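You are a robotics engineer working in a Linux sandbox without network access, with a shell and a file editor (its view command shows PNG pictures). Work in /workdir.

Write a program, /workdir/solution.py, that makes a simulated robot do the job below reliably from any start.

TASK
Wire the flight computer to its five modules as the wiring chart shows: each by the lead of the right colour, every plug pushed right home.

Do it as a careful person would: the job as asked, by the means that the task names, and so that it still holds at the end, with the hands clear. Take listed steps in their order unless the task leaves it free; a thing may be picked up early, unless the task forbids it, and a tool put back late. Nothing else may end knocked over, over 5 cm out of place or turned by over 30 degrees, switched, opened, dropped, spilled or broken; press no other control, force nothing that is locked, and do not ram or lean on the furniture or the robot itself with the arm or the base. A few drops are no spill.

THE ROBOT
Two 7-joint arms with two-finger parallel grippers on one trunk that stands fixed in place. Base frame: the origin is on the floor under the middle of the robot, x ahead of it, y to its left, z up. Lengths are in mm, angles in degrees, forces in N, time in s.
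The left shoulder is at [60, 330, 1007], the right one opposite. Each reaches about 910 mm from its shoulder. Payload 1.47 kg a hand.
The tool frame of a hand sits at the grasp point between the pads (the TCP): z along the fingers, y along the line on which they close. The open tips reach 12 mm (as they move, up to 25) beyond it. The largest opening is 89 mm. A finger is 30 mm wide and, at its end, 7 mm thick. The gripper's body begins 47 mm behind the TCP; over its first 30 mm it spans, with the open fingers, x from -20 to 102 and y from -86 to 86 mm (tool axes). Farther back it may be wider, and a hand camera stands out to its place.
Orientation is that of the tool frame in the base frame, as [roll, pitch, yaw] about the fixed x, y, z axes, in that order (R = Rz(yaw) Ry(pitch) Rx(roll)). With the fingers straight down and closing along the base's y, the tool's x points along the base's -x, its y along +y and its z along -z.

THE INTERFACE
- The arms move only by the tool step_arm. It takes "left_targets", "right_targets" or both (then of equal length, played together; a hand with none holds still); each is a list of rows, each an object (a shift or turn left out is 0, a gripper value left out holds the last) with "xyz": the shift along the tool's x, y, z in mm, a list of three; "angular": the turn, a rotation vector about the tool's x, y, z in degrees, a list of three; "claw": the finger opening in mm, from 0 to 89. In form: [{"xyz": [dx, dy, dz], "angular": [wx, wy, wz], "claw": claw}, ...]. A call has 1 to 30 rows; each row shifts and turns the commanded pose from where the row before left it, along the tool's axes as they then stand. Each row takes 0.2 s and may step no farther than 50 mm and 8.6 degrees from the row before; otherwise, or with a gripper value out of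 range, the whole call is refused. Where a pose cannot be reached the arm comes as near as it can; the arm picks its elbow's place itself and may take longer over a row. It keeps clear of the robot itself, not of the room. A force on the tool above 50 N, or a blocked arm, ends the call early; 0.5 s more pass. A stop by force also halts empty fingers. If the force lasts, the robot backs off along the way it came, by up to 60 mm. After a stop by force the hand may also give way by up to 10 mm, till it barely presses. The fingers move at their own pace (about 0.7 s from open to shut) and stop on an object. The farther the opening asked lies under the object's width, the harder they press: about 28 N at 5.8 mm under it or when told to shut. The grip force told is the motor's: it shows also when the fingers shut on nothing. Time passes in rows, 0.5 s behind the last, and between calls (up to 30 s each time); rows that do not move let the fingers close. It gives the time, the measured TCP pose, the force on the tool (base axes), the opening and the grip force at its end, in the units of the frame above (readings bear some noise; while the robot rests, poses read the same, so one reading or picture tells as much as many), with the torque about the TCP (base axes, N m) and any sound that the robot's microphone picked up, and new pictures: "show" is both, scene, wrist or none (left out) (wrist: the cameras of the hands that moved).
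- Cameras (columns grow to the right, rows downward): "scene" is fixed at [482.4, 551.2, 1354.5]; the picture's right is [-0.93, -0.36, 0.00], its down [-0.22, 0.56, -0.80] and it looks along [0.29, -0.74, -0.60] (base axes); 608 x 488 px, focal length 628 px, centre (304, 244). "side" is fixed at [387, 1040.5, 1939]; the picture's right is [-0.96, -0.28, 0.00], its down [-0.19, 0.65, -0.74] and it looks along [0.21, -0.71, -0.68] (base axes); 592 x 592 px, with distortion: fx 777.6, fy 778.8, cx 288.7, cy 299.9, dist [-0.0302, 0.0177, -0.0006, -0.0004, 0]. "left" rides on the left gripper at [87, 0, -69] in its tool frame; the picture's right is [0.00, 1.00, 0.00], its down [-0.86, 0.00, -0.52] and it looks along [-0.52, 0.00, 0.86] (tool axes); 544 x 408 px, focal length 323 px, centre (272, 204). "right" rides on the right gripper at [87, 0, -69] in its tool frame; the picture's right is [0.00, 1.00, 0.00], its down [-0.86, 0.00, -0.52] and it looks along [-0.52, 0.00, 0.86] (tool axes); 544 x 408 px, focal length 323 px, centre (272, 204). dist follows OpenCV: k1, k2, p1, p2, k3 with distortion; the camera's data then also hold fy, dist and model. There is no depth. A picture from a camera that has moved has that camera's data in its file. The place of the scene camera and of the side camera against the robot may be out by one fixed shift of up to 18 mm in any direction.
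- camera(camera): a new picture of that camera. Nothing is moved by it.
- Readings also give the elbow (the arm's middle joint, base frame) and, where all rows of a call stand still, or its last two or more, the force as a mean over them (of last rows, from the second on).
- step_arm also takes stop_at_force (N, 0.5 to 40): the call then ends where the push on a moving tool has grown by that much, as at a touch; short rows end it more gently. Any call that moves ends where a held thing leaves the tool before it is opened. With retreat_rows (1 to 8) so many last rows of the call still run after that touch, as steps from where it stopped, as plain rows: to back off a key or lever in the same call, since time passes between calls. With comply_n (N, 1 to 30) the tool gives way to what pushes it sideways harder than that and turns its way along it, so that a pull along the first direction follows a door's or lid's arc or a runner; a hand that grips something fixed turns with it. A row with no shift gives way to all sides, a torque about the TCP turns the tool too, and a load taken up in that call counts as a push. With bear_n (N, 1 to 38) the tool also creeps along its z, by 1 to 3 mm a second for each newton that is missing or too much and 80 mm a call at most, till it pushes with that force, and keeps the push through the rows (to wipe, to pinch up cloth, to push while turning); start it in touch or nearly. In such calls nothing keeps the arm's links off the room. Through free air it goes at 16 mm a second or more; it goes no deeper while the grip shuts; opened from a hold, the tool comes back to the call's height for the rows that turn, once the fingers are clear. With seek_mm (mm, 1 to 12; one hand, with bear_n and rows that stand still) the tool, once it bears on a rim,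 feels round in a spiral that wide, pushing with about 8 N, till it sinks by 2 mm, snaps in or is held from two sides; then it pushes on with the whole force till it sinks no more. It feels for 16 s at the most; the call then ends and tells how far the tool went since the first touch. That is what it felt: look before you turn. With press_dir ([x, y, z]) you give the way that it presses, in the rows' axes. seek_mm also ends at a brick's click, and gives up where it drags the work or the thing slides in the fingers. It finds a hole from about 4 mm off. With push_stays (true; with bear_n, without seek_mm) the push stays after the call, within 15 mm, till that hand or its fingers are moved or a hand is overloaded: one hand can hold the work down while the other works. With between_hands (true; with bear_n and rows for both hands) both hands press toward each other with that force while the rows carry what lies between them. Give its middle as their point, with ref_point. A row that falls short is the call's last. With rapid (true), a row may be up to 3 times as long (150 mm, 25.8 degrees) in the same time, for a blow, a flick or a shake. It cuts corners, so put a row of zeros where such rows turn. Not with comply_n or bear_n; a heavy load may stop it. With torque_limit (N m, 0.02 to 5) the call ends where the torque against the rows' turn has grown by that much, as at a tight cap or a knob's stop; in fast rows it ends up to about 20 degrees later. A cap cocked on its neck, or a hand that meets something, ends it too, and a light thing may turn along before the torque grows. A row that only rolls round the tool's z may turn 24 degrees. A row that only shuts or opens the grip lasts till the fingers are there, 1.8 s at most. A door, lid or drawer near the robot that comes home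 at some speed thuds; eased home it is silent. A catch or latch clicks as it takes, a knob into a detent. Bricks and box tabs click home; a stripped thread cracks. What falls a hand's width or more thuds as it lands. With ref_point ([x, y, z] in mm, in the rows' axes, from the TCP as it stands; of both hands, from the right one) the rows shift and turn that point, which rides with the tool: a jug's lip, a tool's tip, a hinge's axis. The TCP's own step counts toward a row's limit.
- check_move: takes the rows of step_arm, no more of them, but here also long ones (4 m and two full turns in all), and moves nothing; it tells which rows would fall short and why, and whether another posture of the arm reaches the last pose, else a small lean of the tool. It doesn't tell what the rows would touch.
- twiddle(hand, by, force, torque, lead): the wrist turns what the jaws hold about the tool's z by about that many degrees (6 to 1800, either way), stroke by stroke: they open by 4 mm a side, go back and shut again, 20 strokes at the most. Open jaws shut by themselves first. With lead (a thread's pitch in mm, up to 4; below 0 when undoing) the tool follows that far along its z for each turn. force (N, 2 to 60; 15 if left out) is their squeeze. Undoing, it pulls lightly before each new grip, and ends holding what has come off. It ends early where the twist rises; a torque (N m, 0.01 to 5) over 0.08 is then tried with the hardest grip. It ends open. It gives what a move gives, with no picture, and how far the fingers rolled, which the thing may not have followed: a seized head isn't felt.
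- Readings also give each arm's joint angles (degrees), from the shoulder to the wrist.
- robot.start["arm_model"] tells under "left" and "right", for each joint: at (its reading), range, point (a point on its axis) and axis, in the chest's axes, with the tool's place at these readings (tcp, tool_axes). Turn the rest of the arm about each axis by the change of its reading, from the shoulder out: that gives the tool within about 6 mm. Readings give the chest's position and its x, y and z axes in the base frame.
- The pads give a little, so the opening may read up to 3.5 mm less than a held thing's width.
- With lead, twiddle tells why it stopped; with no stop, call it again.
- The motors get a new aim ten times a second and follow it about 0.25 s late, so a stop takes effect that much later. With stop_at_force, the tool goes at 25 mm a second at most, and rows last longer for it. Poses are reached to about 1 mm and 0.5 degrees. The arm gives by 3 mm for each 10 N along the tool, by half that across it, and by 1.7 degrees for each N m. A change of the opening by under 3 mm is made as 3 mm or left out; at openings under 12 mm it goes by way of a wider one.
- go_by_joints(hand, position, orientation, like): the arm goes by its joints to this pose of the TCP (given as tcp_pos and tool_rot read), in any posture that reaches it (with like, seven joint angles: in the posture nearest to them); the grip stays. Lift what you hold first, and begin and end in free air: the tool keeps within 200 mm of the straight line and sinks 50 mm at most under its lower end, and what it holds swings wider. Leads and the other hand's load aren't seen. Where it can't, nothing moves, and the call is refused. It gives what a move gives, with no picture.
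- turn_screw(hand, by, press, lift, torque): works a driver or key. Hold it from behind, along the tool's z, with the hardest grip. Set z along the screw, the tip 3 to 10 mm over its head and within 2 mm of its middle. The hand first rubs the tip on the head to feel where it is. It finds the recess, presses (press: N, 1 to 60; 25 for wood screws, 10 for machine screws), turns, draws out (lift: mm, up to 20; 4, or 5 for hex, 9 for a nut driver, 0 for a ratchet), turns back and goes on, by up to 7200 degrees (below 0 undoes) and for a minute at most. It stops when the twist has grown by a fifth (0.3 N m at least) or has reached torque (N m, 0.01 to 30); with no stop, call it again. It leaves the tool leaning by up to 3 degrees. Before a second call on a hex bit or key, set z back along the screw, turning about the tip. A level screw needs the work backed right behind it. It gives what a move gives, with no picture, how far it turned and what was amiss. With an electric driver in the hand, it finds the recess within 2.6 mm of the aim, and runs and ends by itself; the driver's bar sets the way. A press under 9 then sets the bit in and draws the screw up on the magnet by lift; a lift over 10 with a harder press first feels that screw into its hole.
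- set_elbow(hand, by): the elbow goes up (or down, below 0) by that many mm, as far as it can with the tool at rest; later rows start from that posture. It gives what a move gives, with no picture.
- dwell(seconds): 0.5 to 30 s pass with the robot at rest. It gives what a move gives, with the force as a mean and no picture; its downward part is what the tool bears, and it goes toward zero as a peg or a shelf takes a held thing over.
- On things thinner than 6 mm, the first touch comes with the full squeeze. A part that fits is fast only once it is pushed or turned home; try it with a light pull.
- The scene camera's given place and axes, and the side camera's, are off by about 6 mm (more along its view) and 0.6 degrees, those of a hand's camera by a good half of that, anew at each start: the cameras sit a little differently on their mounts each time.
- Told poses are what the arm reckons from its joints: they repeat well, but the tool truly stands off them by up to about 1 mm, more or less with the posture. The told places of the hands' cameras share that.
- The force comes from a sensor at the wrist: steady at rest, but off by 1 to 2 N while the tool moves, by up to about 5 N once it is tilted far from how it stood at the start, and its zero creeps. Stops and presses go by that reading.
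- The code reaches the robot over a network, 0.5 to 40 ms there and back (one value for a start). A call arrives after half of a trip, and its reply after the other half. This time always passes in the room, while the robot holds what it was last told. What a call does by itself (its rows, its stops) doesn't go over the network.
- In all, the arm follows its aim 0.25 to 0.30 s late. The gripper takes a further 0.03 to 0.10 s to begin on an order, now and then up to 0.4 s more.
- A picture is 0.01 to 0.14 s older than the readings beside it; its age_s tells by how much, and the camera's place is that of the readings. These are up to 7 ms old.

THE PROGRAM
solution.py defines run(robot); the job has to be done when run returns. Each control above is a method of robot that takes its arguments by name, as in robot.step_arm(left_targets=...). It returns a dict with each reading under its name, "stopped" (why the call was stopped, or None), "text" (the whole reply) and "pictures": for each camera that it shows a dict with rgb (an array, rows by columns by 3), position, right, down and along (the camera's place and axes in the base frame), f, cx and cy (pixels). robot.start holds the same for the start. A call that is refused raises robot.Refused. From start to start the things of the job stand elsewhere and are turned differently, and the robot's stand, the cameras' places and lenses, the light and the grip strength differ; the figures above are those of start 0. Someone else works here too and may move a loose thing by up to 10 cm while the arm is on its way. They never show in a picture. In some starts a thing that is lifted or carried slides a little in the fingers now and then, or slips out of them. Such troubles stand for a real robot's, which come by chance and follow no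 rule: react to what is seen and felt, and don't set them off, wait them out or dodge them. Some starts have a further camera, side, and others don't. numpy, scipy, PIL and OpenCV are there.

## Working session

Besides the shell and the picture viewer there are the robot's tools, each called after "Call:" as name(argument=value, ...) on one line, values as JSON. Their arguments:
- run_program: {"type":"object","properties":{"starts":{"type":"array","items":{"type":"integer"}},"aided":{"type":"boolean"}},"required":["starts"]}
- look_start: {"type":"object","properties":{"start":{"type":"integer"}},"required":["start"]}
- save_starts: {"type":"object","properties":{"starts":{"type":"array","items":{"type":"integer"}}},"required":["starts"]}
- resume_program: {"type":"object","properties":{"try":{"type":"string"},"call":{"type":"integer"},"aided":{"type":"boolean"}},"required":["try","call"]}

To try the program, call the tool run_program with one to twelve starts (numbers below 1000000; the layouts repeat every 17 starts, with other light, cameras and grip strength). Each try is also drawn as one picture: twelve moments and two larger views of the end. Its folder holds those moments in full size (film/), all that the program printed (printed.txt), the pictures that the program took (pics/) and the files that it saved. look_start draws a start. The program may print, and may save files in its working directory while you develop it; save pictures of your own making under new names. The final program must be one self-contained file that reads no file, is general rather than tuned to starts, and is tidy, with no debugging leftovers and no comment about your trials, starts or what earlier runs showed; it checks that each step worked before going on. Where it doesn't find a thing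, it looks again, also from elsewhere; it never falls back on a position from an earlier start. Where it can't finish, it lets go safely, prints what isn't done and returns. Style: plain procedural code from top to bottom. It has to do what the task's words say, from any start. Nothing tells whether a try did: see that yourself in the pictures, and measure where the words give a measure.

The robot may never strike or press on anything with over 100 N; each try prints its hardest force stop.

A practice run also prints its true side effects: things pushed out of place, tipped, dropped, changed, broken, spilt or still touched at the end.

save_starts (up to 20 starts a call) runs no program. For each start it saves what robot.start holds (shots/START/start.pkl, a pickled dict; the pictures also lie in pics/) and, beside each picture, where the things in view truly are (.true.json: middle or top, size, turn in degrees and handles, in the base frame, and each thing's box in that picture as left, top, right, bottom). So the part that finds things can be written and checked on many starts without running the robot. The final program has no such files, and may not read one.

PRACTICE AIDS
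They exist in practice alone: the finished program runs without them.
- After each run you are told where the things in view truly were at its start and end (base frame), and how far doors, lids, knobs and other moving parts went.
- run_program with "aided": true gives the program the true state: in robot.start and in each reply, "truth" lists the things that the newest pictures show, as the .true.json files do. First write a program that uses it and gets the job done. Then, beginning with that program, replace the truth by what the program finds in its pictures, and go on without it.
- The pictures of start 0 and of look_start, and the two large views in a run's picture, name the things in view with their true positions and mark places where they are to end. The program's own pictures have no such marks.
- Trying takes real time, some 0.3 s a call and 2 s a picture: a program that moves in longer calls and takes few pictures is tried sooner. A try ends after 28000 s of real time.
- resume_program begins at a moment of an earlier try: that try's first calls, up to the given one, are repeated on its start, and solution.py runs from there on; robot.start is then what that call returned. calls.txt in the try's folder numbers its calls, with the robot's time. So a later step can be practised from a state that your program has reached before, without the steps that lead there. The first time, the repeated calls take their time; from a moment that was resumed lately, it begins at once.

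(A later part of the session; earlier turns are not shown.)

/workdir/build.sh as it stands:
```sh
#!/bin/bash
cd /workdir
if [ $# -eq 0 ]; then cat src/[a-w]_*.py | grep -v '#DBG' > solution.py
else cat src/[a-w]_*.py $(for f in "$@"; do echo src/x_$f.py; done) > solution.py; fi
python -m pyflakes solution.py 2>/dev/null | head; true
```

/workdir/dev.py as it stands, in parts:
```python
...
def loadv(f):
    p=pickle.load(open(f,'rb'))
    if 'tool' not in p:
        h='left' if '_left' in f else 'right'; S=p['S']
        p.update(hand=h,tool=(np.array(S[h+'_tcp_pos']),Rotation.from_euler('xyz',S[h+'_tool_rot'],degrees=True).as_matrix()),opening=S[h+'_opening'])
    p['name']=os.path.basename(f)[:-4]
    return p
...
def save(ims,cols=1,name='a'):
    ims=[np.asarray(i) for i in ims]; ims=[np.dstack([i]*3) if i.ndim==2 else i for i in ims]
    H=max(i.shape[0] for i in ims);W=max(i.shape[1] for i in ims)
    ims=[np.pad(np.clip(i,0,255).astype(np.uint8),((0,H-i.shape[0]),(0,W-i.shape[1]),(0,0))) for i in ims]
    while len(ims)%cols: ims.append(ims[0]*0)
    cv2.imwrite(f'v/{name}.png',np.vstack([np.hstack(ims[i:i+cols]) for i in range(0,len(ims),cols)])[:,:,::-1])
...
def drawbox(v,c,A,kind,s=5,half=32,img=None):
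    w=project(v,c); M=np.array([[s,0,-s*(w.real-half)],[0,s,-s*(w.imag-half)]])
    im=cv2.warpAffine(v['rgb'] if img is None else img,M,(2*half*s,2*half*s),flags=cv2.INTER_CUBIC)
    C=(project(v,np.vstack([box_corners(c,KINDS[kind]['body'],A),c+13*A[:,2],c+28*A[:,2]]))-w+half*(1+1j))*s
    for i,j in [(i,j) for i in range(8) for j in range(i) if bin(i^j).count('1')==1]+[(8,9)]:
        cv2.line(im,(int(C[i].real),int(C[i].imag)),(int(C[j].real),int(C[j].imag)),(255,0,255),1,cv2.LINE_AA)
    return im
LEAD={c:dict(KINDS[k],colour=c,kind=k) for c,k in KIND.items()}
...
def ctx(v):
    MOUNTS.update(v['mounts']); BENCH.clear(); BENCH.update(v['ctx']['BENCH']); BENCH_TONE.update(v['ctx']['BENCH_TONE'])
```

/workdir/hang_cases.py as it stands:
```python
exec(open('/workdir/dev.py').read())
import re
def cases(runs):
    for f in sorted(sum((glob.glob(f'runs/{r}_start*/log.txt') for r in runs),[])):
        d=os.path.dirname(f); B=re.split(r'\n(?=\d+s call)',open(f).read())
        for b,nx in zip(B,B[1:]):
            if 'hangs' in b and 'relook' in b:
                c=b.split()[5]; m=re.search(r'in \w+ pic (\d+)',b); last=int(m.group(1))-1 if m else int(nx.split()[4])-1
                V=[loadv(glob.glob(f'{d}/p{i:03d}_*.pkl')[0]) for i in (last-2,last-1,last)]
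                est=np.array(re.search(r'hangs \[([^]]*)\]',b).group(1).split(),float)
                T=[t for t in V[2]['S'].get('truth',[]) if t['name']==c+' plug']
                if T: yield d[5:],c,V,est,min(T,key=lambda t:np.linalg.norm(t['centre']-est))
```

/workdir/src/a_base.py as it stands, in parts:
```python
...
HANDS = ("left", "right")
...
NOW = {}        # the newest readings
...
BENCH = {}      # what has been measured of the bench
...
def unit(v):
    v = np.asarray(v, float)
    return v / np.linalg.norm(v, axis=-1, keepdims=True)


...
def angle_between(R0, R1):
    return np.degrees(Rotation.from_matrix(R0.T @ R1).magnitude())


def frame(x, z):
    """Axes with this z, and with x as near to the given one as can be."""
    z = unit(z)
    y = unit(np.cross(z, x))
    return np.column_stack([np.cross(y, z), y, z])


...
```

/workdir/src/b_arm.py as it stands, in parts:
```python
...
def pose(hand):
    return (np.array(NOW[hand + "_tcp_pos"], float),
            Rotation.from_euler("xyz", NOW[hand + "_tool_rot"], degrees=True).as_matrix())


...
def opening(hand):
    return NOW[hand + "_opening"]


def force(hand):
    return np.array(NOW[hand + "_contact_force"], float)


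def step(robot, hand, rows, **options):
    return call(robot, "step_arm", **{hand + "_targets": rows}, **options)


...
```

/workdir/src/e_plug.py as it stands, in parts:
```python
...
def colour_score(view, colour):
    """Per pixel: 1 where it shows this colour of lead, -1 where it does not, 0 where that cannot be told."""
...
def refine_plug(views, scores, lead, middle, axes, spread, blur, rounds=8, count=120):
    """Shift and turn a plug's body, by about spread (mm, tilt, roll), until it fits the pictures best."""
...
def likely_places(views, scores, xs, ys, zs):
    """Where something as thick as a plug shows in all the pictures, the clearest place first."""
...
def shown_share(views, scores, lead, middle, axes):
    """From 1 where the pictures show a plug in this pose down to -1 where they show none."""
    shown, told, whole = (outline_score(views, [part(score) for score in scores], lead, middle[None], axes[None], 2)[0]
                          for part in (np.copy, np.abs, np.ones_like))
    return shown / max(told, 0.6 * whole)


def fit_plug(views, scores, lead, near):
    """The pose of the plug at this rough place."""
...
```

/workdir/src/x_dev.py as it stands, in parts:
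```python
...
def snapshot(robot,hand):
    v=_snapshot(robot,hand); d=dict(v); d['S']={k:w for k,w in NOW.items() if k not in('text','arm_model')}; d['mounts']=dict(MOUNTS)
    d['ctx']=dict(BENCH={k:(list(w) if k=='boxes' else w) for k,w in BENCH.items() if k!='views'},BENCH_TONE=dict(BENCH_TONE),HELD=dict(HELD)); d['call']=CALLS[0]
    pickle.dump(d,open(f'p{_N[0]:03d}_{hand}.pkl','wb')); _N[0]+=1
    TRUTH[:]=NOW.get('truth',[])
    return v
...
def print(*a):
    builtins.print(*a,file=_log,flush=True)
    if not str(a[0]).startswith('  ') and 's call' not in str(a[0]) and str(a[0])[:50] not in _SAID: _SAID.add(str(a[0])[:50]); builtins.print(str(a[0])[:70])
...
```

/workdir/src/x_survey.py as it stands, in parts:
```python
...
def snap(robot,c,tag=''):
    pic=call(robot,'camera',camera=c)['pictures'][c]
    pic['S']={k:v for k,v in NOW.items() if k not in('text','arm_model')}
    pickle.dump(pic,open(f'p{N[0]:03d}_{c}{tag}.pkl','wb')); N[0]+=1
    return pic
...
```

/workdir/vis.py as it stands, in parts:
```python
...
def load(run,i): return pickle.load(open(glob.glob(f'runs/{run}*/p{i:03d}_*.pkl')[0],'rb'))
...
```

View /workdir/v/a.png

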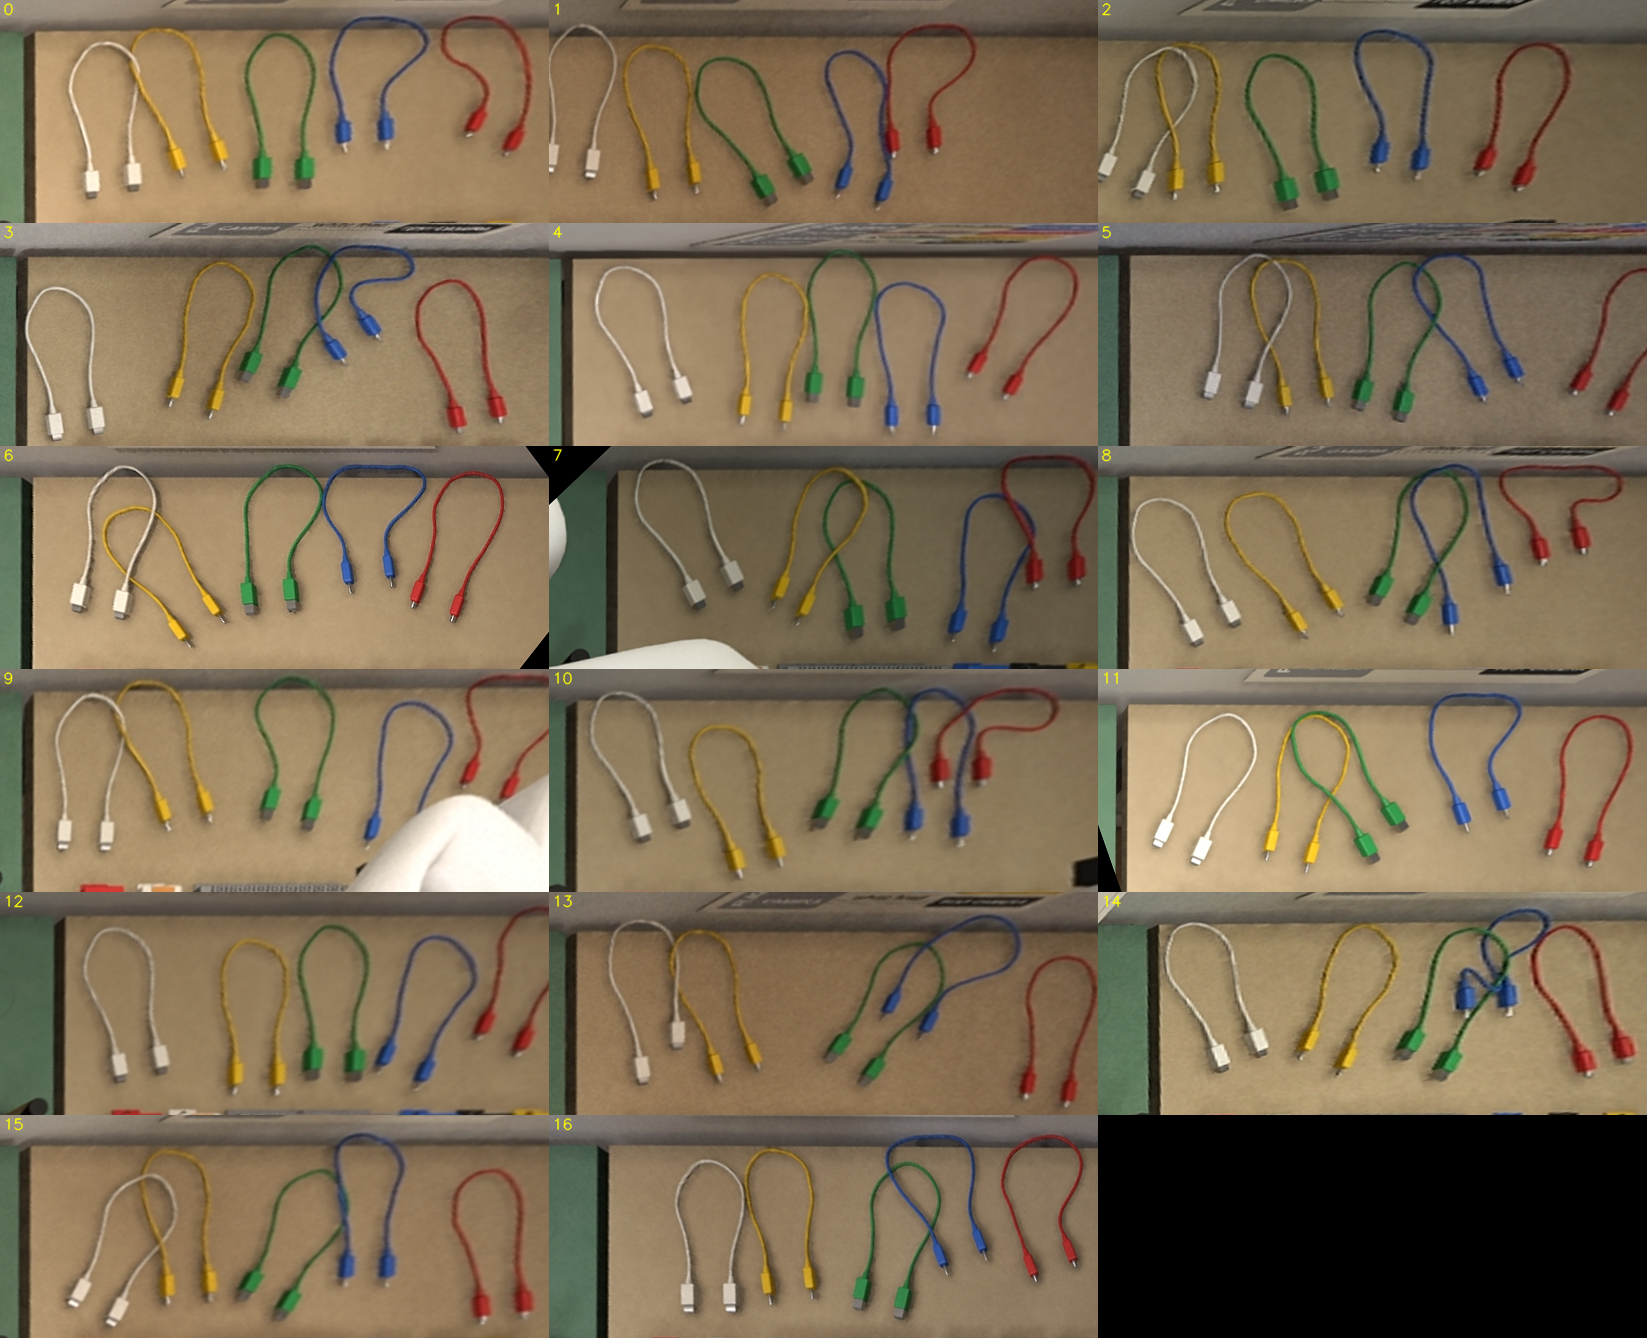

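```bash
cd /workdir
for s in 1 19 2 8 5 14; do echo "== $s"; grep -B1 "insert" runs/023_start$s/log.txt | grep -v "^--" | sed 's/off(way,side,tail)//; s/  */ /g; s/ q \[.*\] \[/ [/' | cut -c1-150 | paste - - | sed 's/in \(left\|right\) pic//; s/insert//' | cut -c1-210; done; grep -h "red done 0 L rear" runs/023_start{1,19,2}/log.txt
```

```text
== 1
  23 [-1.9 1.9 -0.5] tilt 1 wanted 0	  left snap True 4.7s end [ 1.7 -0.7 -1.1] turned 2.7 open 12.0 F [ 2.1 0.1 -1.4] ['ch: [2.2, -1.6, -15.3]']
  27 [-0.2 1.4 -3.4] tilt 0 wanted 0	  left snap True 3.9s end [ 0.4 -0.5 1.5] turned 4.2 open 12.0 F [ 0.5 0.3 -0.1] ['ch: [-0.3, 0.3, -11.4]']
  45 [ 0.4 0.1 -2.3] tilt 4 wanted 0	  right snap True 8.3s end [-1.2 -0.8 -1.2] turned 5.1 open 10.0 F [-1.1 0.5 1.1] ['h: [-0.9, -0.9, -12.0]']
  50 [ 0.9 0.3 -0.9] tilt 0 wanted 0	  right snap True 7.7s end [-2.6 0.9 -0.9] turned 4.0 open 10.0 F [-0.6 0.9 1.2] ['ch: [-2.8, 1.2, -10.7]']
  64 [-2.7 0. -1.5] tilt 1 wanted 0	  right snap True 3.7s end [ 1.6 0.4 -0. ] turned 2.5 open 12.0 F [-0.5 0.4 0.9] ['uch: [0.2, 0.5, -13.6]']
  68 [ 2. 0.2 -0.8] tilt 0 wanted 0	  right snap True 7.7s end [-3.1 1. -0.4] turned 3.1 open 12.0 F [-2.1 0.1 1. ] ['ch: [-3.7, 1.3, -15.3]']
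  81 [-6.3 1.1 3.6] tilt 2 wanted 0	  left snap False 18.0s end [-1.1 -2. 3.9] turned 0.7 open 12.0 F [1.5 1.3 7.5] ['ch: [-0.5, -1.5, -1.2]']
  82 [-7.5 1.5 4.3] tilt 9 wanted 0	  left snap False 18.0s end [-5.3 0.1 4. ] turned 1.2 open 12.0 F [ 0.2 -0.4 5.6] ['touch: [0.1, 0.3, 0.0]']
  83 [-8.2 1.3 4.4] tilt 9 wanted 0	  left snap False 17.9s end [ 4.2 -2.7 -0.8] turned 0.5 open 12.0 F [ 3.9 -1.2 5.5] ['ch: [-0.1, -3.4, -5.3]']
  89 [-2.5 0.8 4.3] tilt 1 wanted 0	  left snap True 4.8s end [ 1.7 -0.8 -5.7] turned 3.5 open 12.0 F [ 1.4 0.7 -1.1] ['uch: [0.0, -0.2, -8.9]']
  93 [ 0. 1.1 -2.3] tilt 0 wanted 0	  left snap True 4.5s end [ 0.4 -1.1 1.6] turned 3.0 open 12.0 F [ 1.9 -0.1 -1.5] ['ch: [-0.5, -0.2, -8.0]']
  106 [-1.5 0.3 -0.9] tilt 1 wanted 0	  right snap True 4.0s end [ 0.6 -0.3 -1.1] turned 4.8 open 13.2 F [-0.9 1.1 0.6] ['uch: [0.1, 0.1, -10.9]']
  110 [ 2.4 -0.2 -2.6] tilt 1 wanted 0	  right snap True 8.1s end [-3.4 0.2 -0.4] turned 4.2 open 12.8 F [-1.4 1.3 0.9] ['ch: [-3.2, 1.1, -15.4]']
== 19
  22 [-0.3 -0.1 -1.7] tilt 1 wanted 0	  left snap True 3.7s end [-0.3 0.1 0.8] turned 3.1 open 12.1 F [-0.3 -0.2 0.4] ['ch: [-0.8, 0.0, -10.6]']
  26 [ 1. -0.1 -4.1] tilt 0 wanted 0	  left snap True 3.4s end [-0.8 -0.2 3.7] turned 2.3 open 12.1 F [ 0.1 -0.1 -0.2] ['ch: [-0.5, 0.3, -14.0]']
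  39 [ 1.3 0.1 -2.9] tilt 4 wanted 0	  right snap True 7.1s end [-3.8 -0.7 1.8] turned 3.4 open 9.9 F [ 1.3 0.1 -0.5] ['ch: [-4.0, -0.9, -9.7]']
  43 [ 0.1 0.9 -0.8] tilt 0 wanted 0	  right snap True 4.2s end [-0.7 0.3 0.3] turned 2.5 open 9.9 F [ 0.8 -0.1 1.3] ['uch: [-1.1, 0.1, -9.2]']
  57 [-2.2 0.6 -0.5] tilt 2 wanted 0	  right snap True 4.1s end [ 1.2 0. -0.1] turned 2.5 open 12.1 F [1.4 0.4 0.3] ['uch: [0.4, 0.3, -10.8]']
  61 [-0.4 -0. -1.7] tilt 0 wanted 0	  right snap True 3.6s end [-0.6 -0. 1.5] turned 2.0 open 12.1 F [0.8 0.2 0.8] ['h: [-0.2, -0.1, -10.2]']
  74 [-1.4 0.2 -0.6] tilt 1 wanted 0	  left snap False 17.7s end [3.8 0.3 3.5] turned 0.8 open 12.1 F [-4.3 1.1 7.6] ['ouch: [3.1, 0.1, -3.6]']
  75 [-1.5 0.2 0.3] tilt 6 wanted 0	  left snap False 17.8s end [-5.6 -1. 6.1] turned 0.7 open 12.1 F [ 1.5 -0.7 6.8] ['ch: [-0.4, -1.4, -1.5]']
  76 [-2.3 0.1 1.5] tilt 14 wanted 0	  left snap False 18.0s end [10.8 -0.1 2.5] turned 1.6 open 12.1 F [11.1 0.3 4.3] ['uch: [3.7, -0.2, -2.3]']
  82 [-1.4 0. -1.6] tilt 1 wanted 0	  left snap True 4.3s end [ 0.1 -0.3 0.7] turned 2.4 open 12.1 F [ 0.7 -0.4 -0.9] ['ch: [-0.2, -0.4, -8.2]']
  86 [-0.4 0.5 -1.2] tilt 1 wanted 0	  left snap True 4.5s end [-0.9 -0.5 0.5] turned 3.1 open 12.1 F [-0.5 -0.7 0.1] ['ch: [-0.6, -0.1, -8.4]']
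  100 [ 0. -0. -0.5] tilt 2 wanted nan	  right snap True 3.6s end [-0.5 0.1 -0.7] turned 2.8 open 13.3 F [-0.3 0. 0.4] ['ch: [0.4, -0.3, -11.6]']
  104 [-0.5 0.6 -1.8] tilt 1 wanted 0	  right snap True 3.7s end [0. 0.2 1.2] turned 2.8 open 12.7 F [ 0.7 -0.1 0.4] ['ch: [-0.3, 0.6, -10.1]']
== 2
  22 [-1.7 -0.1 -1.6] tilt 1 wanted 0	  left snap True 3.8s end [1.2 0.8 0.8] turned 2.5 open 12.1 F [1. 0.2 1.2] ['ch: [-0.7, 0.4, -10.2]']
  26 [ 0.6 -0.1 -2.4] tilt 0 wanted 0	  left snap True 3.4s end [-0.5 0.4 1.9] turned 2.3 open 12.1 F [-0.1 1. 1.1] ['h: [-1.0, -0.3, -10.0]']
  42 [ 4.1 -0. 0.7] tilt 7 wanted 0	  right snap False 12.2s end [-3.6 -8. 8.3] turned 1.4 open 10.1 F [ 5. -4.9 7.4] ['uch: [-2.9, -8.0, 0.3]']
  43 [ 3.9 -0. 0.7] tilt 7 wanted 0	  right snap False 8.1s end [-8.7 -0.5 0.8] turned 3.2 open 10.1 F [ 2. -2.3 0. ] ['ch: [-3.4, -1.4, -6.2]']
  44 [4.2 0.3 0.8] tilt 6 wanted 0	  right snap False 17.3s end [5.4 1.6 6.5] turned 3.4 open 10.1 F [-0.1 -6.7 8.9] ['ouch: [0.5, 1.5, -1.7]']
  54 [-0.4 -0. -2.5] tilt 4 wanted 0	  right snap True 8.5s end [-1.8 -0.8 1.1] turned 3.4 open 10.1 F [ 1.5 -2.4 -0.2] ['ch: [-1.9, -0.8, -9.7]']
  58 [ 0.5 0.5 -2.2] tilt 0 wanted 0	  right snap True 4.7s end [-1.8 -0.3 1.6] turned 2.3 open 10.1 F [ 2.1 -2.2 0.1] ['ch: [-1.7, -0.1, -9.2]']
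  76 [-2. -0.2 1. ] tilt 4 wanted 0	  right snap True 7.3s end [ 1.5 -0.5 -2.2] turned 2.8 open 12.1 F [ 2. -1.7 0. ] ['ch: [1.9, -0.5, -14.6]']
  80 [ 0.6 -0.3 -2.9] tilt 0 wanted 0	  right snap True 3.6s end [-1.3 0.4 2.1] turned 2.1 open 12.1 F [ 1.6 -2.3 0.5] ['ch: [-0.8, 0.3, -11.3]']
  95 [-1.3 0.3 0.6] tilt 2 wanted 0	  left snap False 17.8s end [3.6 0.7 2.8] turned 2.4 open 12.1 F [3.3 0.6 8.2] ['uch: [2.2, -0.4, -3.2]']
  96 [-1.9 0.4 1. ] tilt 4 wanted nan	  left snap False 17.8s end [-5.2 -0.2 6.2] turned 1.4 open 12.1 F [-1.2 -0.6 8.9] ['ouch: [0.1, 0.4, -0.8]']
  97 [-1.7 -0.2 1.9] tilt 10 wanted 0	  left snap False 17.9s end [9.8 0.8 3.5] turned 0.6 open 12.1 F [-0.7 0.6 3.6] ['ouch: [3.9, 0.0, -1.3]']
  103 [-2.3 0.1 1.2] tilt 1 wanted 0	  left snap True 4.5s end [ 1.7 1.1 -1.8] turned 2.9 open 12.1 F [0.4 0.2 0.6] ['ch: [-0.3, -0.2, -8.1]']
  107 [ 0.1 -0.1 -3.1] tilt 0 wanted 0	  left snap True 4.0s end [0.1 0.3 2.4] turned 3.0 open 12.1 F [1.2 0.2 0.8] ['ch: [-0.9, -0.4, -7.8]']
  120 [-1.2 0.5 0.2] tilt 0 wanted 0	  right snap True 4.0s end [ 0.4 -0.6 -1.2] turned 2.4 open 12.9 F [ 2. -1.7 0.4] ['ch: [-0.2, 0.0, -10.3]']
  124 [ 0.5 -0.3 -1.1] tilt 1 wanted 0	  right snap True 4.0s end [-1.3 0.1 0.4] turned 2.4 open 12.9 F [ 0.7 -2.5 0.7] ['ch: [-0.8, 0.3, -10.2]']
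== 8
  22 [-2.1 -0.1 -2.3] tilt 2 wanted 0	  left snap True 4.0s end [ 1.1 -0.5 1.3] turned 3.1 open 12.0 F [-0.1 -0.6 0.7] ['ch: [0.6, -0.2, -11.3]']
  26 [-0.7 -0.6 -1.5] tilt 1 wanted 0	  left snap True 3.9s end [-0.2 -0.3 1.2] turned 2.4 open 12.0 F [ 0.1 -0.3 0.2] ['h: [-0.2, -0.6, -10.6]']
  39 [ 1.6 0. -3.6] tilt 4 wanted 0	  right snap True 8.4s end [-2.4 -1.2 0.5] turned 5.4 open 9.9 F [ 0. -0.1 0.4] ['h: [-1.9, -1.1, -12.1]']
  43 [ 0.3 1. -0.8] tilt 1 wanted 0	  right snap True 5.4s end [-0.5 -0.3 -0.4] turned 2.6 open 9.9 F [-0.2 -0.6 0.6] ['uch: [-0.7, 0.2, -9.9]']
  56 [-0.5 0.1 -2. ] tilt 2 wanted 0	  right snap True 4.1s end [-0.8 -0.4 1.2] turned 2.8 open 12.0 F [-0.5 0. 0.8] ['h: [-0.2, -0.3, -14.4]']
  60 [ 0.6 0.9 -4.6] tilt 1 wanted 0	  right snap True 5.4s end [-1. -0.4 3.4] turned 2.9 open 12.0 F [-0.9 -0.7 0.4] ['h: [-0.3, -0.8, -14.4]']
== 5
  23 [-0.9 0.4 -2.3] tilt 1 wanted 0	  left snap True 3.6s end [-0.2 -0.6 1.1] turned 2.1 open 12.0 F [ 1.1 0.5 -1.2] ['ch: [0.2, -0.2, -11.1]']
  27 [-0.6 0. -3.7] tilt 1 wanted nan	  left snap True 3.6s end [-0.7 -0.7 2.4] turned 2.1 open 12.0 F [ 0.9 0.7 -0.5] ['uch: [0.0, 0.4, -10.6]']
== 14
496s call 396 pic 81 red done 0 L rear R front
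603s call 449 pic 89 red done 0 L rear R front
465s call 374 pic 74 red done 0 L rear R front
571s call 427 pic 82 red done 0 L rear R front
640s call 487 pic 95 red done 0 L rear R front
744s call 537 pic 103 red done 0 L rear R front
```

```bash
cd /workdir && cat > t33.py <<'P'
exec(open('dev.py').read())
import re
from multiprocessing import Pool
J=[]
for f in sorted(glob.glob('runs/02[123]_start*/log.txt')):
    seen=set()
    for m in re.finditer(r'pic (\d+) (\w+) done 0 L None R None',open(f).read()):
        if (m.group(2)) not in seen: seen.add(m.group(2)); J.append((os.path.dirname(f),int(m.group(1)),m.group(2)))
def one(a):
    d,i,c=a; V=[loadv(glob.glob(f'{d}/p{k:03d}_*.pkl')[0]) for k in range(i,i+4)]; ctx(V[0]); lead=LEAD[c]
    T=np.array([t['centre'] for v in V for t in v['S'].get('truth',[]) if t['name']==c+' plug'],float)
    if not len(T): return ''
    out=f'{d[5:]} {i} {c}: '
    sc=[colour_score(v,c) for v in V[:2]]
    for near in likely_places(V[:2],sc,np.arange(*BENCH['x'],3),np.arange(*BENCH['y'],3),BENCH['table']+np.arange(6,100,4))[:4]:
        p=fit_plug(V[:2],sc,lead,near); e=np.linalg.norm(T-p[0],axis=1).min()
        out+=f"{'T' if e<14 else 'F'}{shown_share(V[:2],sc,lead,*p):.2f}/{p[0][2]-740:.0f} "
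    return out
with Pool(2) as p:
    for r in p.map(one,[j for j in J if j[2]=='white' or '023' in j[0]]): print(r)
P
time python t33.py
```

```text
021_start1 27 white: F0.07/13 F0.03/14 T0.98/10 T0.98/5 
021_start14 24 white: F0.02/14 F-0.00/14 T0.98/10 T0.98/5 
021_start19 26 white: F0.06/14 F0.00/14 T0.99/10 T0.93/6 
022_start1 29 white: F0.05/13 F0.03/14 T0.98/8 T0.98/5 
022_start14 55 white: F0.01/15 F0.03/14 T0.98/6 T0.99/6 
022_start19 28 white: F0.07/13 F-0.01/14 T0.99/9 T0.98/10 
022_start5 31 white: F0.26/14 F0.22/13 T0.84/5 T0.82/10 
023_start1 11 blue: T0.90/6 T0.87/7 F0.64/74 
023_start1 29 white: F0.07/13 F0.02/14 T0.98/10 T0.98/7 
023_start1 52 yellow: T0.92/8 T0.94/8 F0.68/67 
023_start1 70 red: T0.96/6 T0.97/6 
023_start1 95 green: T0.92/7 T0.86/6 F0.40/65 
023_start14 11 blue: T0.93/9 T0.90/8 F0.61/67 F0.77/92 
023_start19 11 blue: T0.92/8 T0.91/8 F0.54/68 F0.11/22 
023_start19 28 white: F0.06/13 F-0.00/13 T0.99/6 T0.98/6 
023_start19 45 yellow: T0.96/7 T0.97/7 
023_start19 63 red: T0.96/6 T0.97/6 
023_start19 88 green: T0.96/7 T0.94/8 F0.59/68 
023_start2 11 blue: T0.92/9 T0.90/9 F0.54/68 
023_start2 28 white: F0.07/13 T0.98/9 F-0.00/13 T0.98/6 
023_start2 60 yellow: F0.93/8 F0.73/80 
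023_start2 82 red: T0.96/7 T0.97/6 
023_start2 109 green: T0.94/9 T0.94/9 F0.57/70 
023_start5 11 blue: T0.86/6 T0.90/6 F0.41/64 
023_start5 29 white: F0.34/16 F0.27/16 T0.84/7 T0.83/11 
023_start8 11 blue: T0.86/5 T0.85/5 
023_start8 28 white: F0.17/13 F0.10/13 T0.81/6 T0.93/9 
023_start8 45 yellow: T0.92/5 T0.93/5 F0.26/70 F0.84/72 
023_start8 62 red: T0.96/6 T0.96/6 
real	0m10.152s
user	0m16.813s
sys	0m1.017s
```

```bash
cd /workdir && cat src/x_e2.py | cut -c1-220; sed -n '372,392p' runs/023_start19/calls.txt; grep -c . runs/023_start19/calls.txt; python - <<'P'
import pickle
v=pickle.load(open('/workdir/runs/023_start19/p074_left.pkl','rb')); print(v['call'],v['ctx']['HELD'],[k for k in v['S']])
P
```

```text
def tp(c):
    return [(t['centre'],t.get('tilt'),t.get('yaw')) for t in TRUTH if t['name']==c+' plug']
def run(robot):
    NOW.update(robot.start); load_arms(robot.start)
    L={l['colour']:l for l in survey_bench(robot)}; park(robot,'right')
    for c,A,rise in (('white','left',40),('blue','right',40),('yellow','left',55)):
        lead=L[c]; B=OTHER[A]
        plugs,views=find_plugs(robot,lead)
        ch=choose_pick(plugs,views,lead,{B:(0,0,0)},[]); pick_up(robot,lead,views,ch); home=pose(A)
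        heading=turn(Z,-SIDE[A]*50); hang=np.array([BENCH['row_x']+95,-100,BENCH['top']+120])
        axes=heading@turn(Y,-rise)@frame(-Z,X)
        m=hang-heading@(95,0,-290)
        def eye(yaw,d,pitch):
            w=turn(Z,SIDE[A]*yaw)@turn(Y,90-pitch)@X
            return viewpoint(hang-d*w,pitch-8,SIDE[A]*yaw)
        travel(robot,A,*grip_pose((np.array([m[0]+40,home[0][1],m[2]]),axes),HELD['grip']))
        travel(robot,A,*grip_pose((m,axes),HELD['grip'])); t0=NOW['time']; print('  held at',m,joints(A),opening(A))
        travel(robot,B,*eye(40,260,45))
        for dt in (0,.5,.5,.5,2,.5,4,.5):
            if dt: call(robot,'dwell',seconds=dt)
            snapshot(robot,B); print('  t',round(NOW['time']-t0,1),tp(c))
        for yaw in (10,70):
            travel(robot,B,*eye(yaw,220,45)); snapshot(robot,B); print('  ',joints(B),tp(c))
        park(robot,B); call(robot,'camera',camera='scene')
        travel(robot,A,*home); slide(robot,A,home[0]-70*Z); let_go(robot,A,lead); park(robot,A)
372 464.1 s dwell
373 464.1 s camera
374 464.9 s go_by_joints
375 467.1 s step_arm
376 468.6 s step_arm
377 469.4 s step_arm
378 470.3 s step_arm
379 471.4 s dwell
380 471.4 s camera
381 489.1 s step_arm
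382 490.4 s step_arm
383 491.3 s step_arm
384 492.2 s step_arm
385 493.0 s step_arm
386 494.0 s dwell
387 494.1 s camera
388 511.8 s step_arm
389 512.9 s step_arm
390 513.7 s step_arm
391 514.6 s step_arm
392 515.6 s dwell
571
380 {'right': {'use': 'front', 'grip': (-19.5, 0, np.float64(20.0)), 'twist': 0}, 'left': {'use': 'rear', 'grip': (15.5, np.float64(21.0), 14.0), 'twist': 0}} ['stopped', 'time', 'left_tcp_pos', 'left_tool_rot', 'left_contact_force', 'left_wrist_torque', 'left_opening', 'left_finger_force', 'left_joint angles', 'left_elbow', 'right_tcp_pos', 'right_tool_rot', 'right_contact_force', 'right_wrist_torque', 'right_opening', 'right_finger_force', 'right_joint angles', 'right_elbow', 'chest position', 'chest axes', 'truth', 'pictures', 'left_mean force', 'right_mean force', 'taken', "left joints allow a turn about the tool's z of", "right joints allow a turn about the tool's z of", 'the left tool went since the first touch', 'heard', 'stopped in row 3 (left hand)', 'the right tool went since the first touch', 'stopped in row 3 (right hand)']
```

```bash
cd /workdir && python - <<'P'
import pickle,glob
for s,i in ((19,74),(2,95),(2,43),(2,42),(1,81)):
    v=pickle.load(open(glob.glob(f'/workdir/runs/023_start{s}/p{i:03d}_*.pkl')[0],'rb')); print(s,i,v['call'],v['hand'],v['tool'][0],v['S'][v['hand']+'_tool_rot'])
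P
cat > src/x_e3.py <<'P'
def run(robot):
    NOW.update(robot.start)
    print('  ',robot.start['text'][-900:].replace('\n',' | ')[:0])
    hand=max(HANDS,key=lambda h:-pose(h)[0][2])
    went=np.array(NOW[f'the {hand} tool went since the first touch'],float)
    p,R=pose(hand); builtins.print('start',hand,p,went,force(hand),[l for l in robot.start['text'].split('\n') if 'stopped' in l])
    def tell(n,r):
        snapshot(robot,hand); T=min((t for t in TRUTH if 'plug' in t['name']),key=lambda t:np.linalg.norm(t['centre']-p))
        builtins.print(n,'snap' in r['text'],pose(hand)[0]-p,round(angle_between(pose(hand)[1],R),1),force(hand),opening(hand),T['centre'],T['tilt'])
    tell('0',robot.start)
    r=step(robot,hand,[{'xyz':(R.T@(-went*(1,1,0))/3).tolist()}]*3); tell('back',r)
    r=step(robot,hand,[{}]*10,bear_n=27,comply_n=4,press_dir=(R.T@-Z).tolist()); tell('push',r)
P
./build.sh dev e3
```

```text
19 74 380 left [570.3 244.7 822.6] [-179.6, -69.1, -0.3]
2 95 493 left [569.2 243.8 822.4] [179.2, -69.1, 0.8]
2 43 208 right [ 564.9 -214.   816.5] [-179.7, -70.3, -0.3]
2 42 200 right [ 569.8 -215.   816.6] [179.8, -69.9, 0.4]
1 81 402 left [569.2 244.  821.3] [179.5, -69.4, 0.3]
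```

Call:
resume_program(try="023_start19", call=381, aided=true)

```text
start 19: the program ran to its end; ended at 496 s after 8 calls; force stops 0; side effects: lm red lead a is still touched; lm red lead b is still touched; picture: runs/024_start19/film.png
truly, at the start (base frame, mm): white lead middle [802.0, 180.0, 744.0]; white plug middle [714.0, 250.0, 745.0], turned -113.0 degrees; white plug middle [692.0, 198.0, 745.0], turned -113.0 degrees; yellow lead middle [808.0, 135.0, 743.0]; yellow plug middle [692.0, 156.0, 746.0], turned -90.0 degrees; yellow plug middle [702.0, 101.0, 746.0], turned -87.0 degrees; green lead middle [794.0, 5.0, 743.0]; green plug middle [680.0, 6.0, 746.0], turned -77.0 degrees; green plug middle [693.0, -48.0, 746.0], turned -77.0 degrees; blue lead middle [834.0, -146.0, 743.0]; blue plug middle [730.0, -119.0, 746.0], turned -99.0 degrees; blue plug middle [722.0, -175.0, 746.0], turned -99.0 degrees; red lead middle [814.0, -329.0, 743.0]; red plug middle [724.0, -263.0, 746.0], turned -111.0 degrees; red plug middle [703.0, -315.0, 746.0], turned -111.0 degrees; red tape gun middle [464.0, 449.0, 769.0], turned 2.0 degrees
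truly, at the end (base frame, mm): white lead middle [641.0, -150.0, 839.0]; white plug middle [583.0, -67.0, 783.0], turned 180.0 degrees; white plug middle [582.0, -215.0, 784.0], turned 0.0 degrees; yellow lead middle [558.0, -15.0, 809.0]; yellow plug middle [583.0, -140.0, 782.0], turned -2.0 degrees; yellow plug middle [583.0, 56.0, 781.0], turned 180.0 degrees; green lead middle [794.0, 4.0, 743.0]; green plug middle [680.0, 6.0, 746.0], turned -77.0 degrees; green plug middle [693.0, -48.0, 746.0], turned -77.0 degrees; blue lead middle [636.0, 168.0, 839.0]; blue plug middle [583.0, 170.0, 781.0], turned -180.0 degrees; blue plug middle [583.0, 97.0, 781.0], turned 0.0 degrees; red lead middle [665.0, 153.0, 891.0]; red plug middle [585.0, 245.0, 783.0], turned 179.0 degrees; red plug middle [652.0, 15.0, 934.0], turned -15.0 degrees; red tape gun middle [464.0, 449.0, 769.0], turned 2.0 degrees
start left [574.  245.4 806.7] [ 3.1  0.1 -3.6] [-4.3  1.1  7.6] []
0 False [ 0.  -0.1  0. ] 0.1 [-4.2  1.1  7.5] 12.1 [585.0, 245.0, 788.0] 6
back False [-0.4  0.  -0.1] 0.6 [2.2 0.7 6.8] 12.1 [585.0, 245.0, 788.0] 5
push True [-1.4 -0.3 -5. ] 1.8 [-3.3  1.8 25.3] 12.1 [585.0, 245.0, 783.0] 5
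```

```bash
cd /workdir
cat > t34.py <<'P'
exec(open('/workdir/hang_cases.py').read())
CS=[c for c in cases(['023']) if c[1]=='white']
ROUNDING[:]=(1.2,1.2,2.5); STUBS[:]=[7,6.5,6,5,3.4,3.4,3.4,3,3,3,3,2,2]; TIPW[0]=6
ims=[]
for d,c,V,est,t in CS[:3]:
    ctx(V[0]); lead=LEAD[c]; way=unit(V[2]['tool'][1][:,2]*(1,1,0)); A=frame(np.cross(way,Z),Z)
    sc=[colour_score(v,c) for v in V]; m,A,_=refine_plug(V[:2],sc[:2],lead,est,A,(1.5,4,10),.9); m,A,_=refine_plug(V+V[2:],sc+sc[2:],lead,m,A,(1,3,15),.9)
    print(d,t['centre'],t['tilt'],t['yaw'],t['foot_top_z'],m,A[:,2].round(3).tolist(),way.round(2).tolist())
    for v,s in zip(V,sc):
        h=45 if v is not V[2] else 67; k=3 if v is not V[2] else 2
        ims.append(drawbox(v,m,A,'flat',k,h)); ims.append(drawbox(v,m,A,'flat',k,h,np.uint8(np.dstack([s*127+127]*3))))
save(ims,6)
P
python t34.py
```

```text
023_start1 [661.0, -37.0, 916.0] 2 18.0 [892.0, 940.0] [660.1 -36.1 918.1] [0.069, -0.01, 0.998] [0.96, 0.27, -0.0]
023_start19 [654.0, -42.0, 916.0] 2 16.0 [892.0, 939.0] [653.2 -42.7 918. ] [0.066, -0.003, 0.998] [0.96, 0.27, -0.0]
023_start2 [667.0, -42.0, 916.0] 1 24.0 [893.0, 940.0] [668.4 -41.4 914.4] [0.178, 0.073, 0.981] [0.96, 0.27, -0.0]
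```

View /workdir/v/a.png

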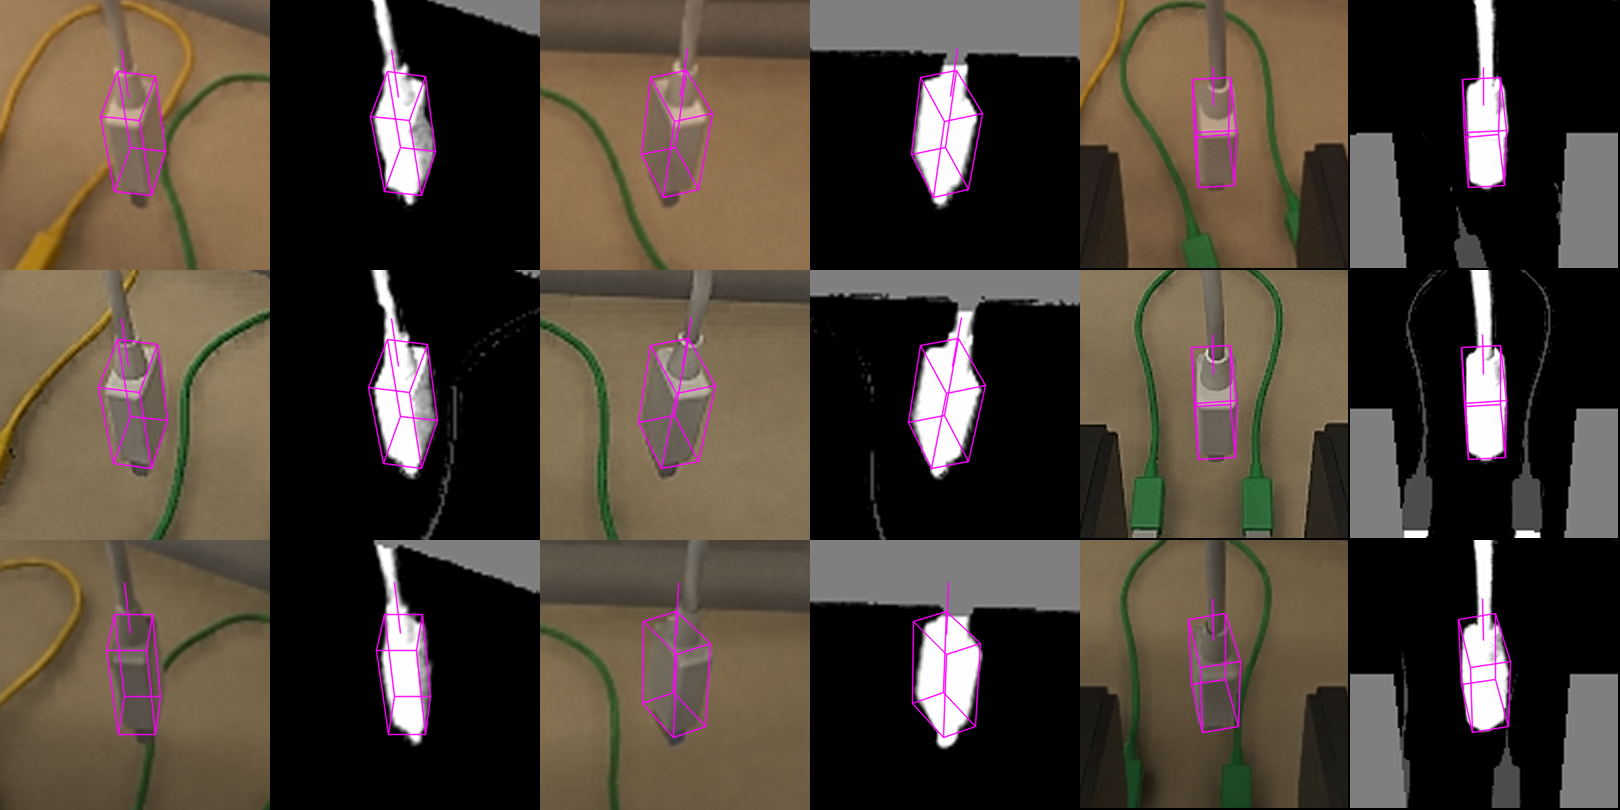

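```bash
cd /workdir && cat > t35.py <<'P'
exec(open('/workdir/hang_cases.py').read())
CS=[c for c in cases(['023']) if c[1]=='white']
for r,st,tw in (((1.2,1.2,2.5),[7,6.5,6,5,3.4,3.4,3.4,3,3,3,3,2,2],6),((.8,.8,2),[7,7,6.5,6,3.4,3.4,3.4,3,3],4),((.5,.5,2),[7,7,6.5,6,3.4,3.4,3.4,3,3],0)):
  ROUNDING[:]=r; STUBS[:]=st; TIPW[0]=tw; print(r,tw)
  for d,c,V,est,t in CS:
    ctx(V[0]); lead=LEAD[c]; way=unit(V[2]['tool'][1][:,2]*(1,1,0)); A0=frame(np.cross(way,Z),Z); out=''
    m0=np.array(t['centre'],float)+Z*(9+13.5-(9+38)/2)
    sc=[colour_score(v,c) for v in V]
    for rounds,count in ((8,120),(16,160)):
        m,A,f=refine_plug(V+V[2:],sc+sc[2:],lead,est,A0,(1.5,4,10),.9,rounds,count); e=m-m0
        out+=f" | {f:.0f} way {e@way:.1f} z {e[2]:.1f} tilt {np.degrees(A[:,2]@way):.1f} {np.degrees(A[:,2]@A0[:,0]):.1f} roll {np.degrees(np.arctan2(A[1,0],A[0,0]))%180-90:.0f}"
    print('  ',d[4:],t['tilt'],t['yaw'],out)
P
python t35.py
```

```text
(1.2, 1.2, 2.5) 6
   start1 2 18.0  | 297 way -0.5 z 3.0 tilt 4.1 1.6 roll 19 | 297 way -0.7 z 3.2 tilt 3.8 1.7 roll 19
   start19 2 16.0  | 300 way -1.0 z 3.1 tilt 3.5 1.2 roll 19 | 300 way -1.0 z 3.1 tilt 3.6 1.2 roll 18
   start2 1 24.0  | 315 way 1.8 z -1.1 tilt 9.7 -1.4 roll 28 | 316 way 1.6 z -0.7 tilt 11.2 -1.2 roll 27
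   start2 3 4.0  | 292 way -0.4 z 2.8 tilt 3.9 2.6 roll 5 | 292 way -0.3 z 2.8 tilt 3.9 2.5 roll 6
   start8 2 15.0  | 309 way -1.0 z 3.0 tilt 2.5 0.7 roll 18 | 309 way -1.0 z 3.0 tilt 2.1 0.6 roll 18
(0.8, 0.8, 2) 4
   start1 2 18.0  | 285 way -0.3 z 2.5 tilt 3.1 1.9 roll 18 | 285 way -0.3 z 2.6 tilt 3.2 1.9 roll 19
   start19 2 16.0  | 286 way -0.7 z 2.5 tilt 3.6 1.4 roll 18 | 286 way -0.7 z 2.5 tilt 3.5 1.4 roll 18
   start2 1 24.0  | 300 way 1.7 z -1.2 tilt 9.0 -1.3 roll 26 | 301 way 1.7 z -1.3 tilt 9.1 -1.3 roll 27
   start2 3 4.0  | 282 way -0.2 z 2.5 tilt 3.9 3.2 roll 6 | 282 way -0.3 z 2.6 tilt 4.2 3.2 roll 6
   start8 2 15.0  | 298 way -0.7 z 2.6 tilt 2.2 0.9 roll 17 | 298 way -0.6 z 2.4 tilt 1.8 0.8 roll 17
(0.5, 0.5, 2) 0
   start1 2 18.0  | 276 way -0.3 z 2.4 tilt 1.5 1.8 roll 18 | 276 way -0.0 z 2.2 tilt 1.4 1.7 roll 18
   start19 2 16.0  | 276 way -0.4 z 2.2 tilt 2.0 1.3 roll 17 | 276 way -0.3 z 1.9 tilt 2.1 1.3 roll 17
   start2 1 24.0  | 289 way 1.9 z -1.9 tilt 7.4 -1.1 roll 26 | 289 way 1.8 z -1.9 tilt 7.7 -1.0 roll 26
   start2 3 4.0  | 273 way 0.1 z 1.8 tilt 3.7 3.1 roll 6 | 273 way 0.0 z 1.9 tilt 3.9 3.2 roll 6
   start8 2 15.0  | 291 way -0.5 z 2.2 tilt 1.6 0.8 roll 16 | 291 way -0.4 z 2.0 tilt 1.5 0.8 roll 16
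```

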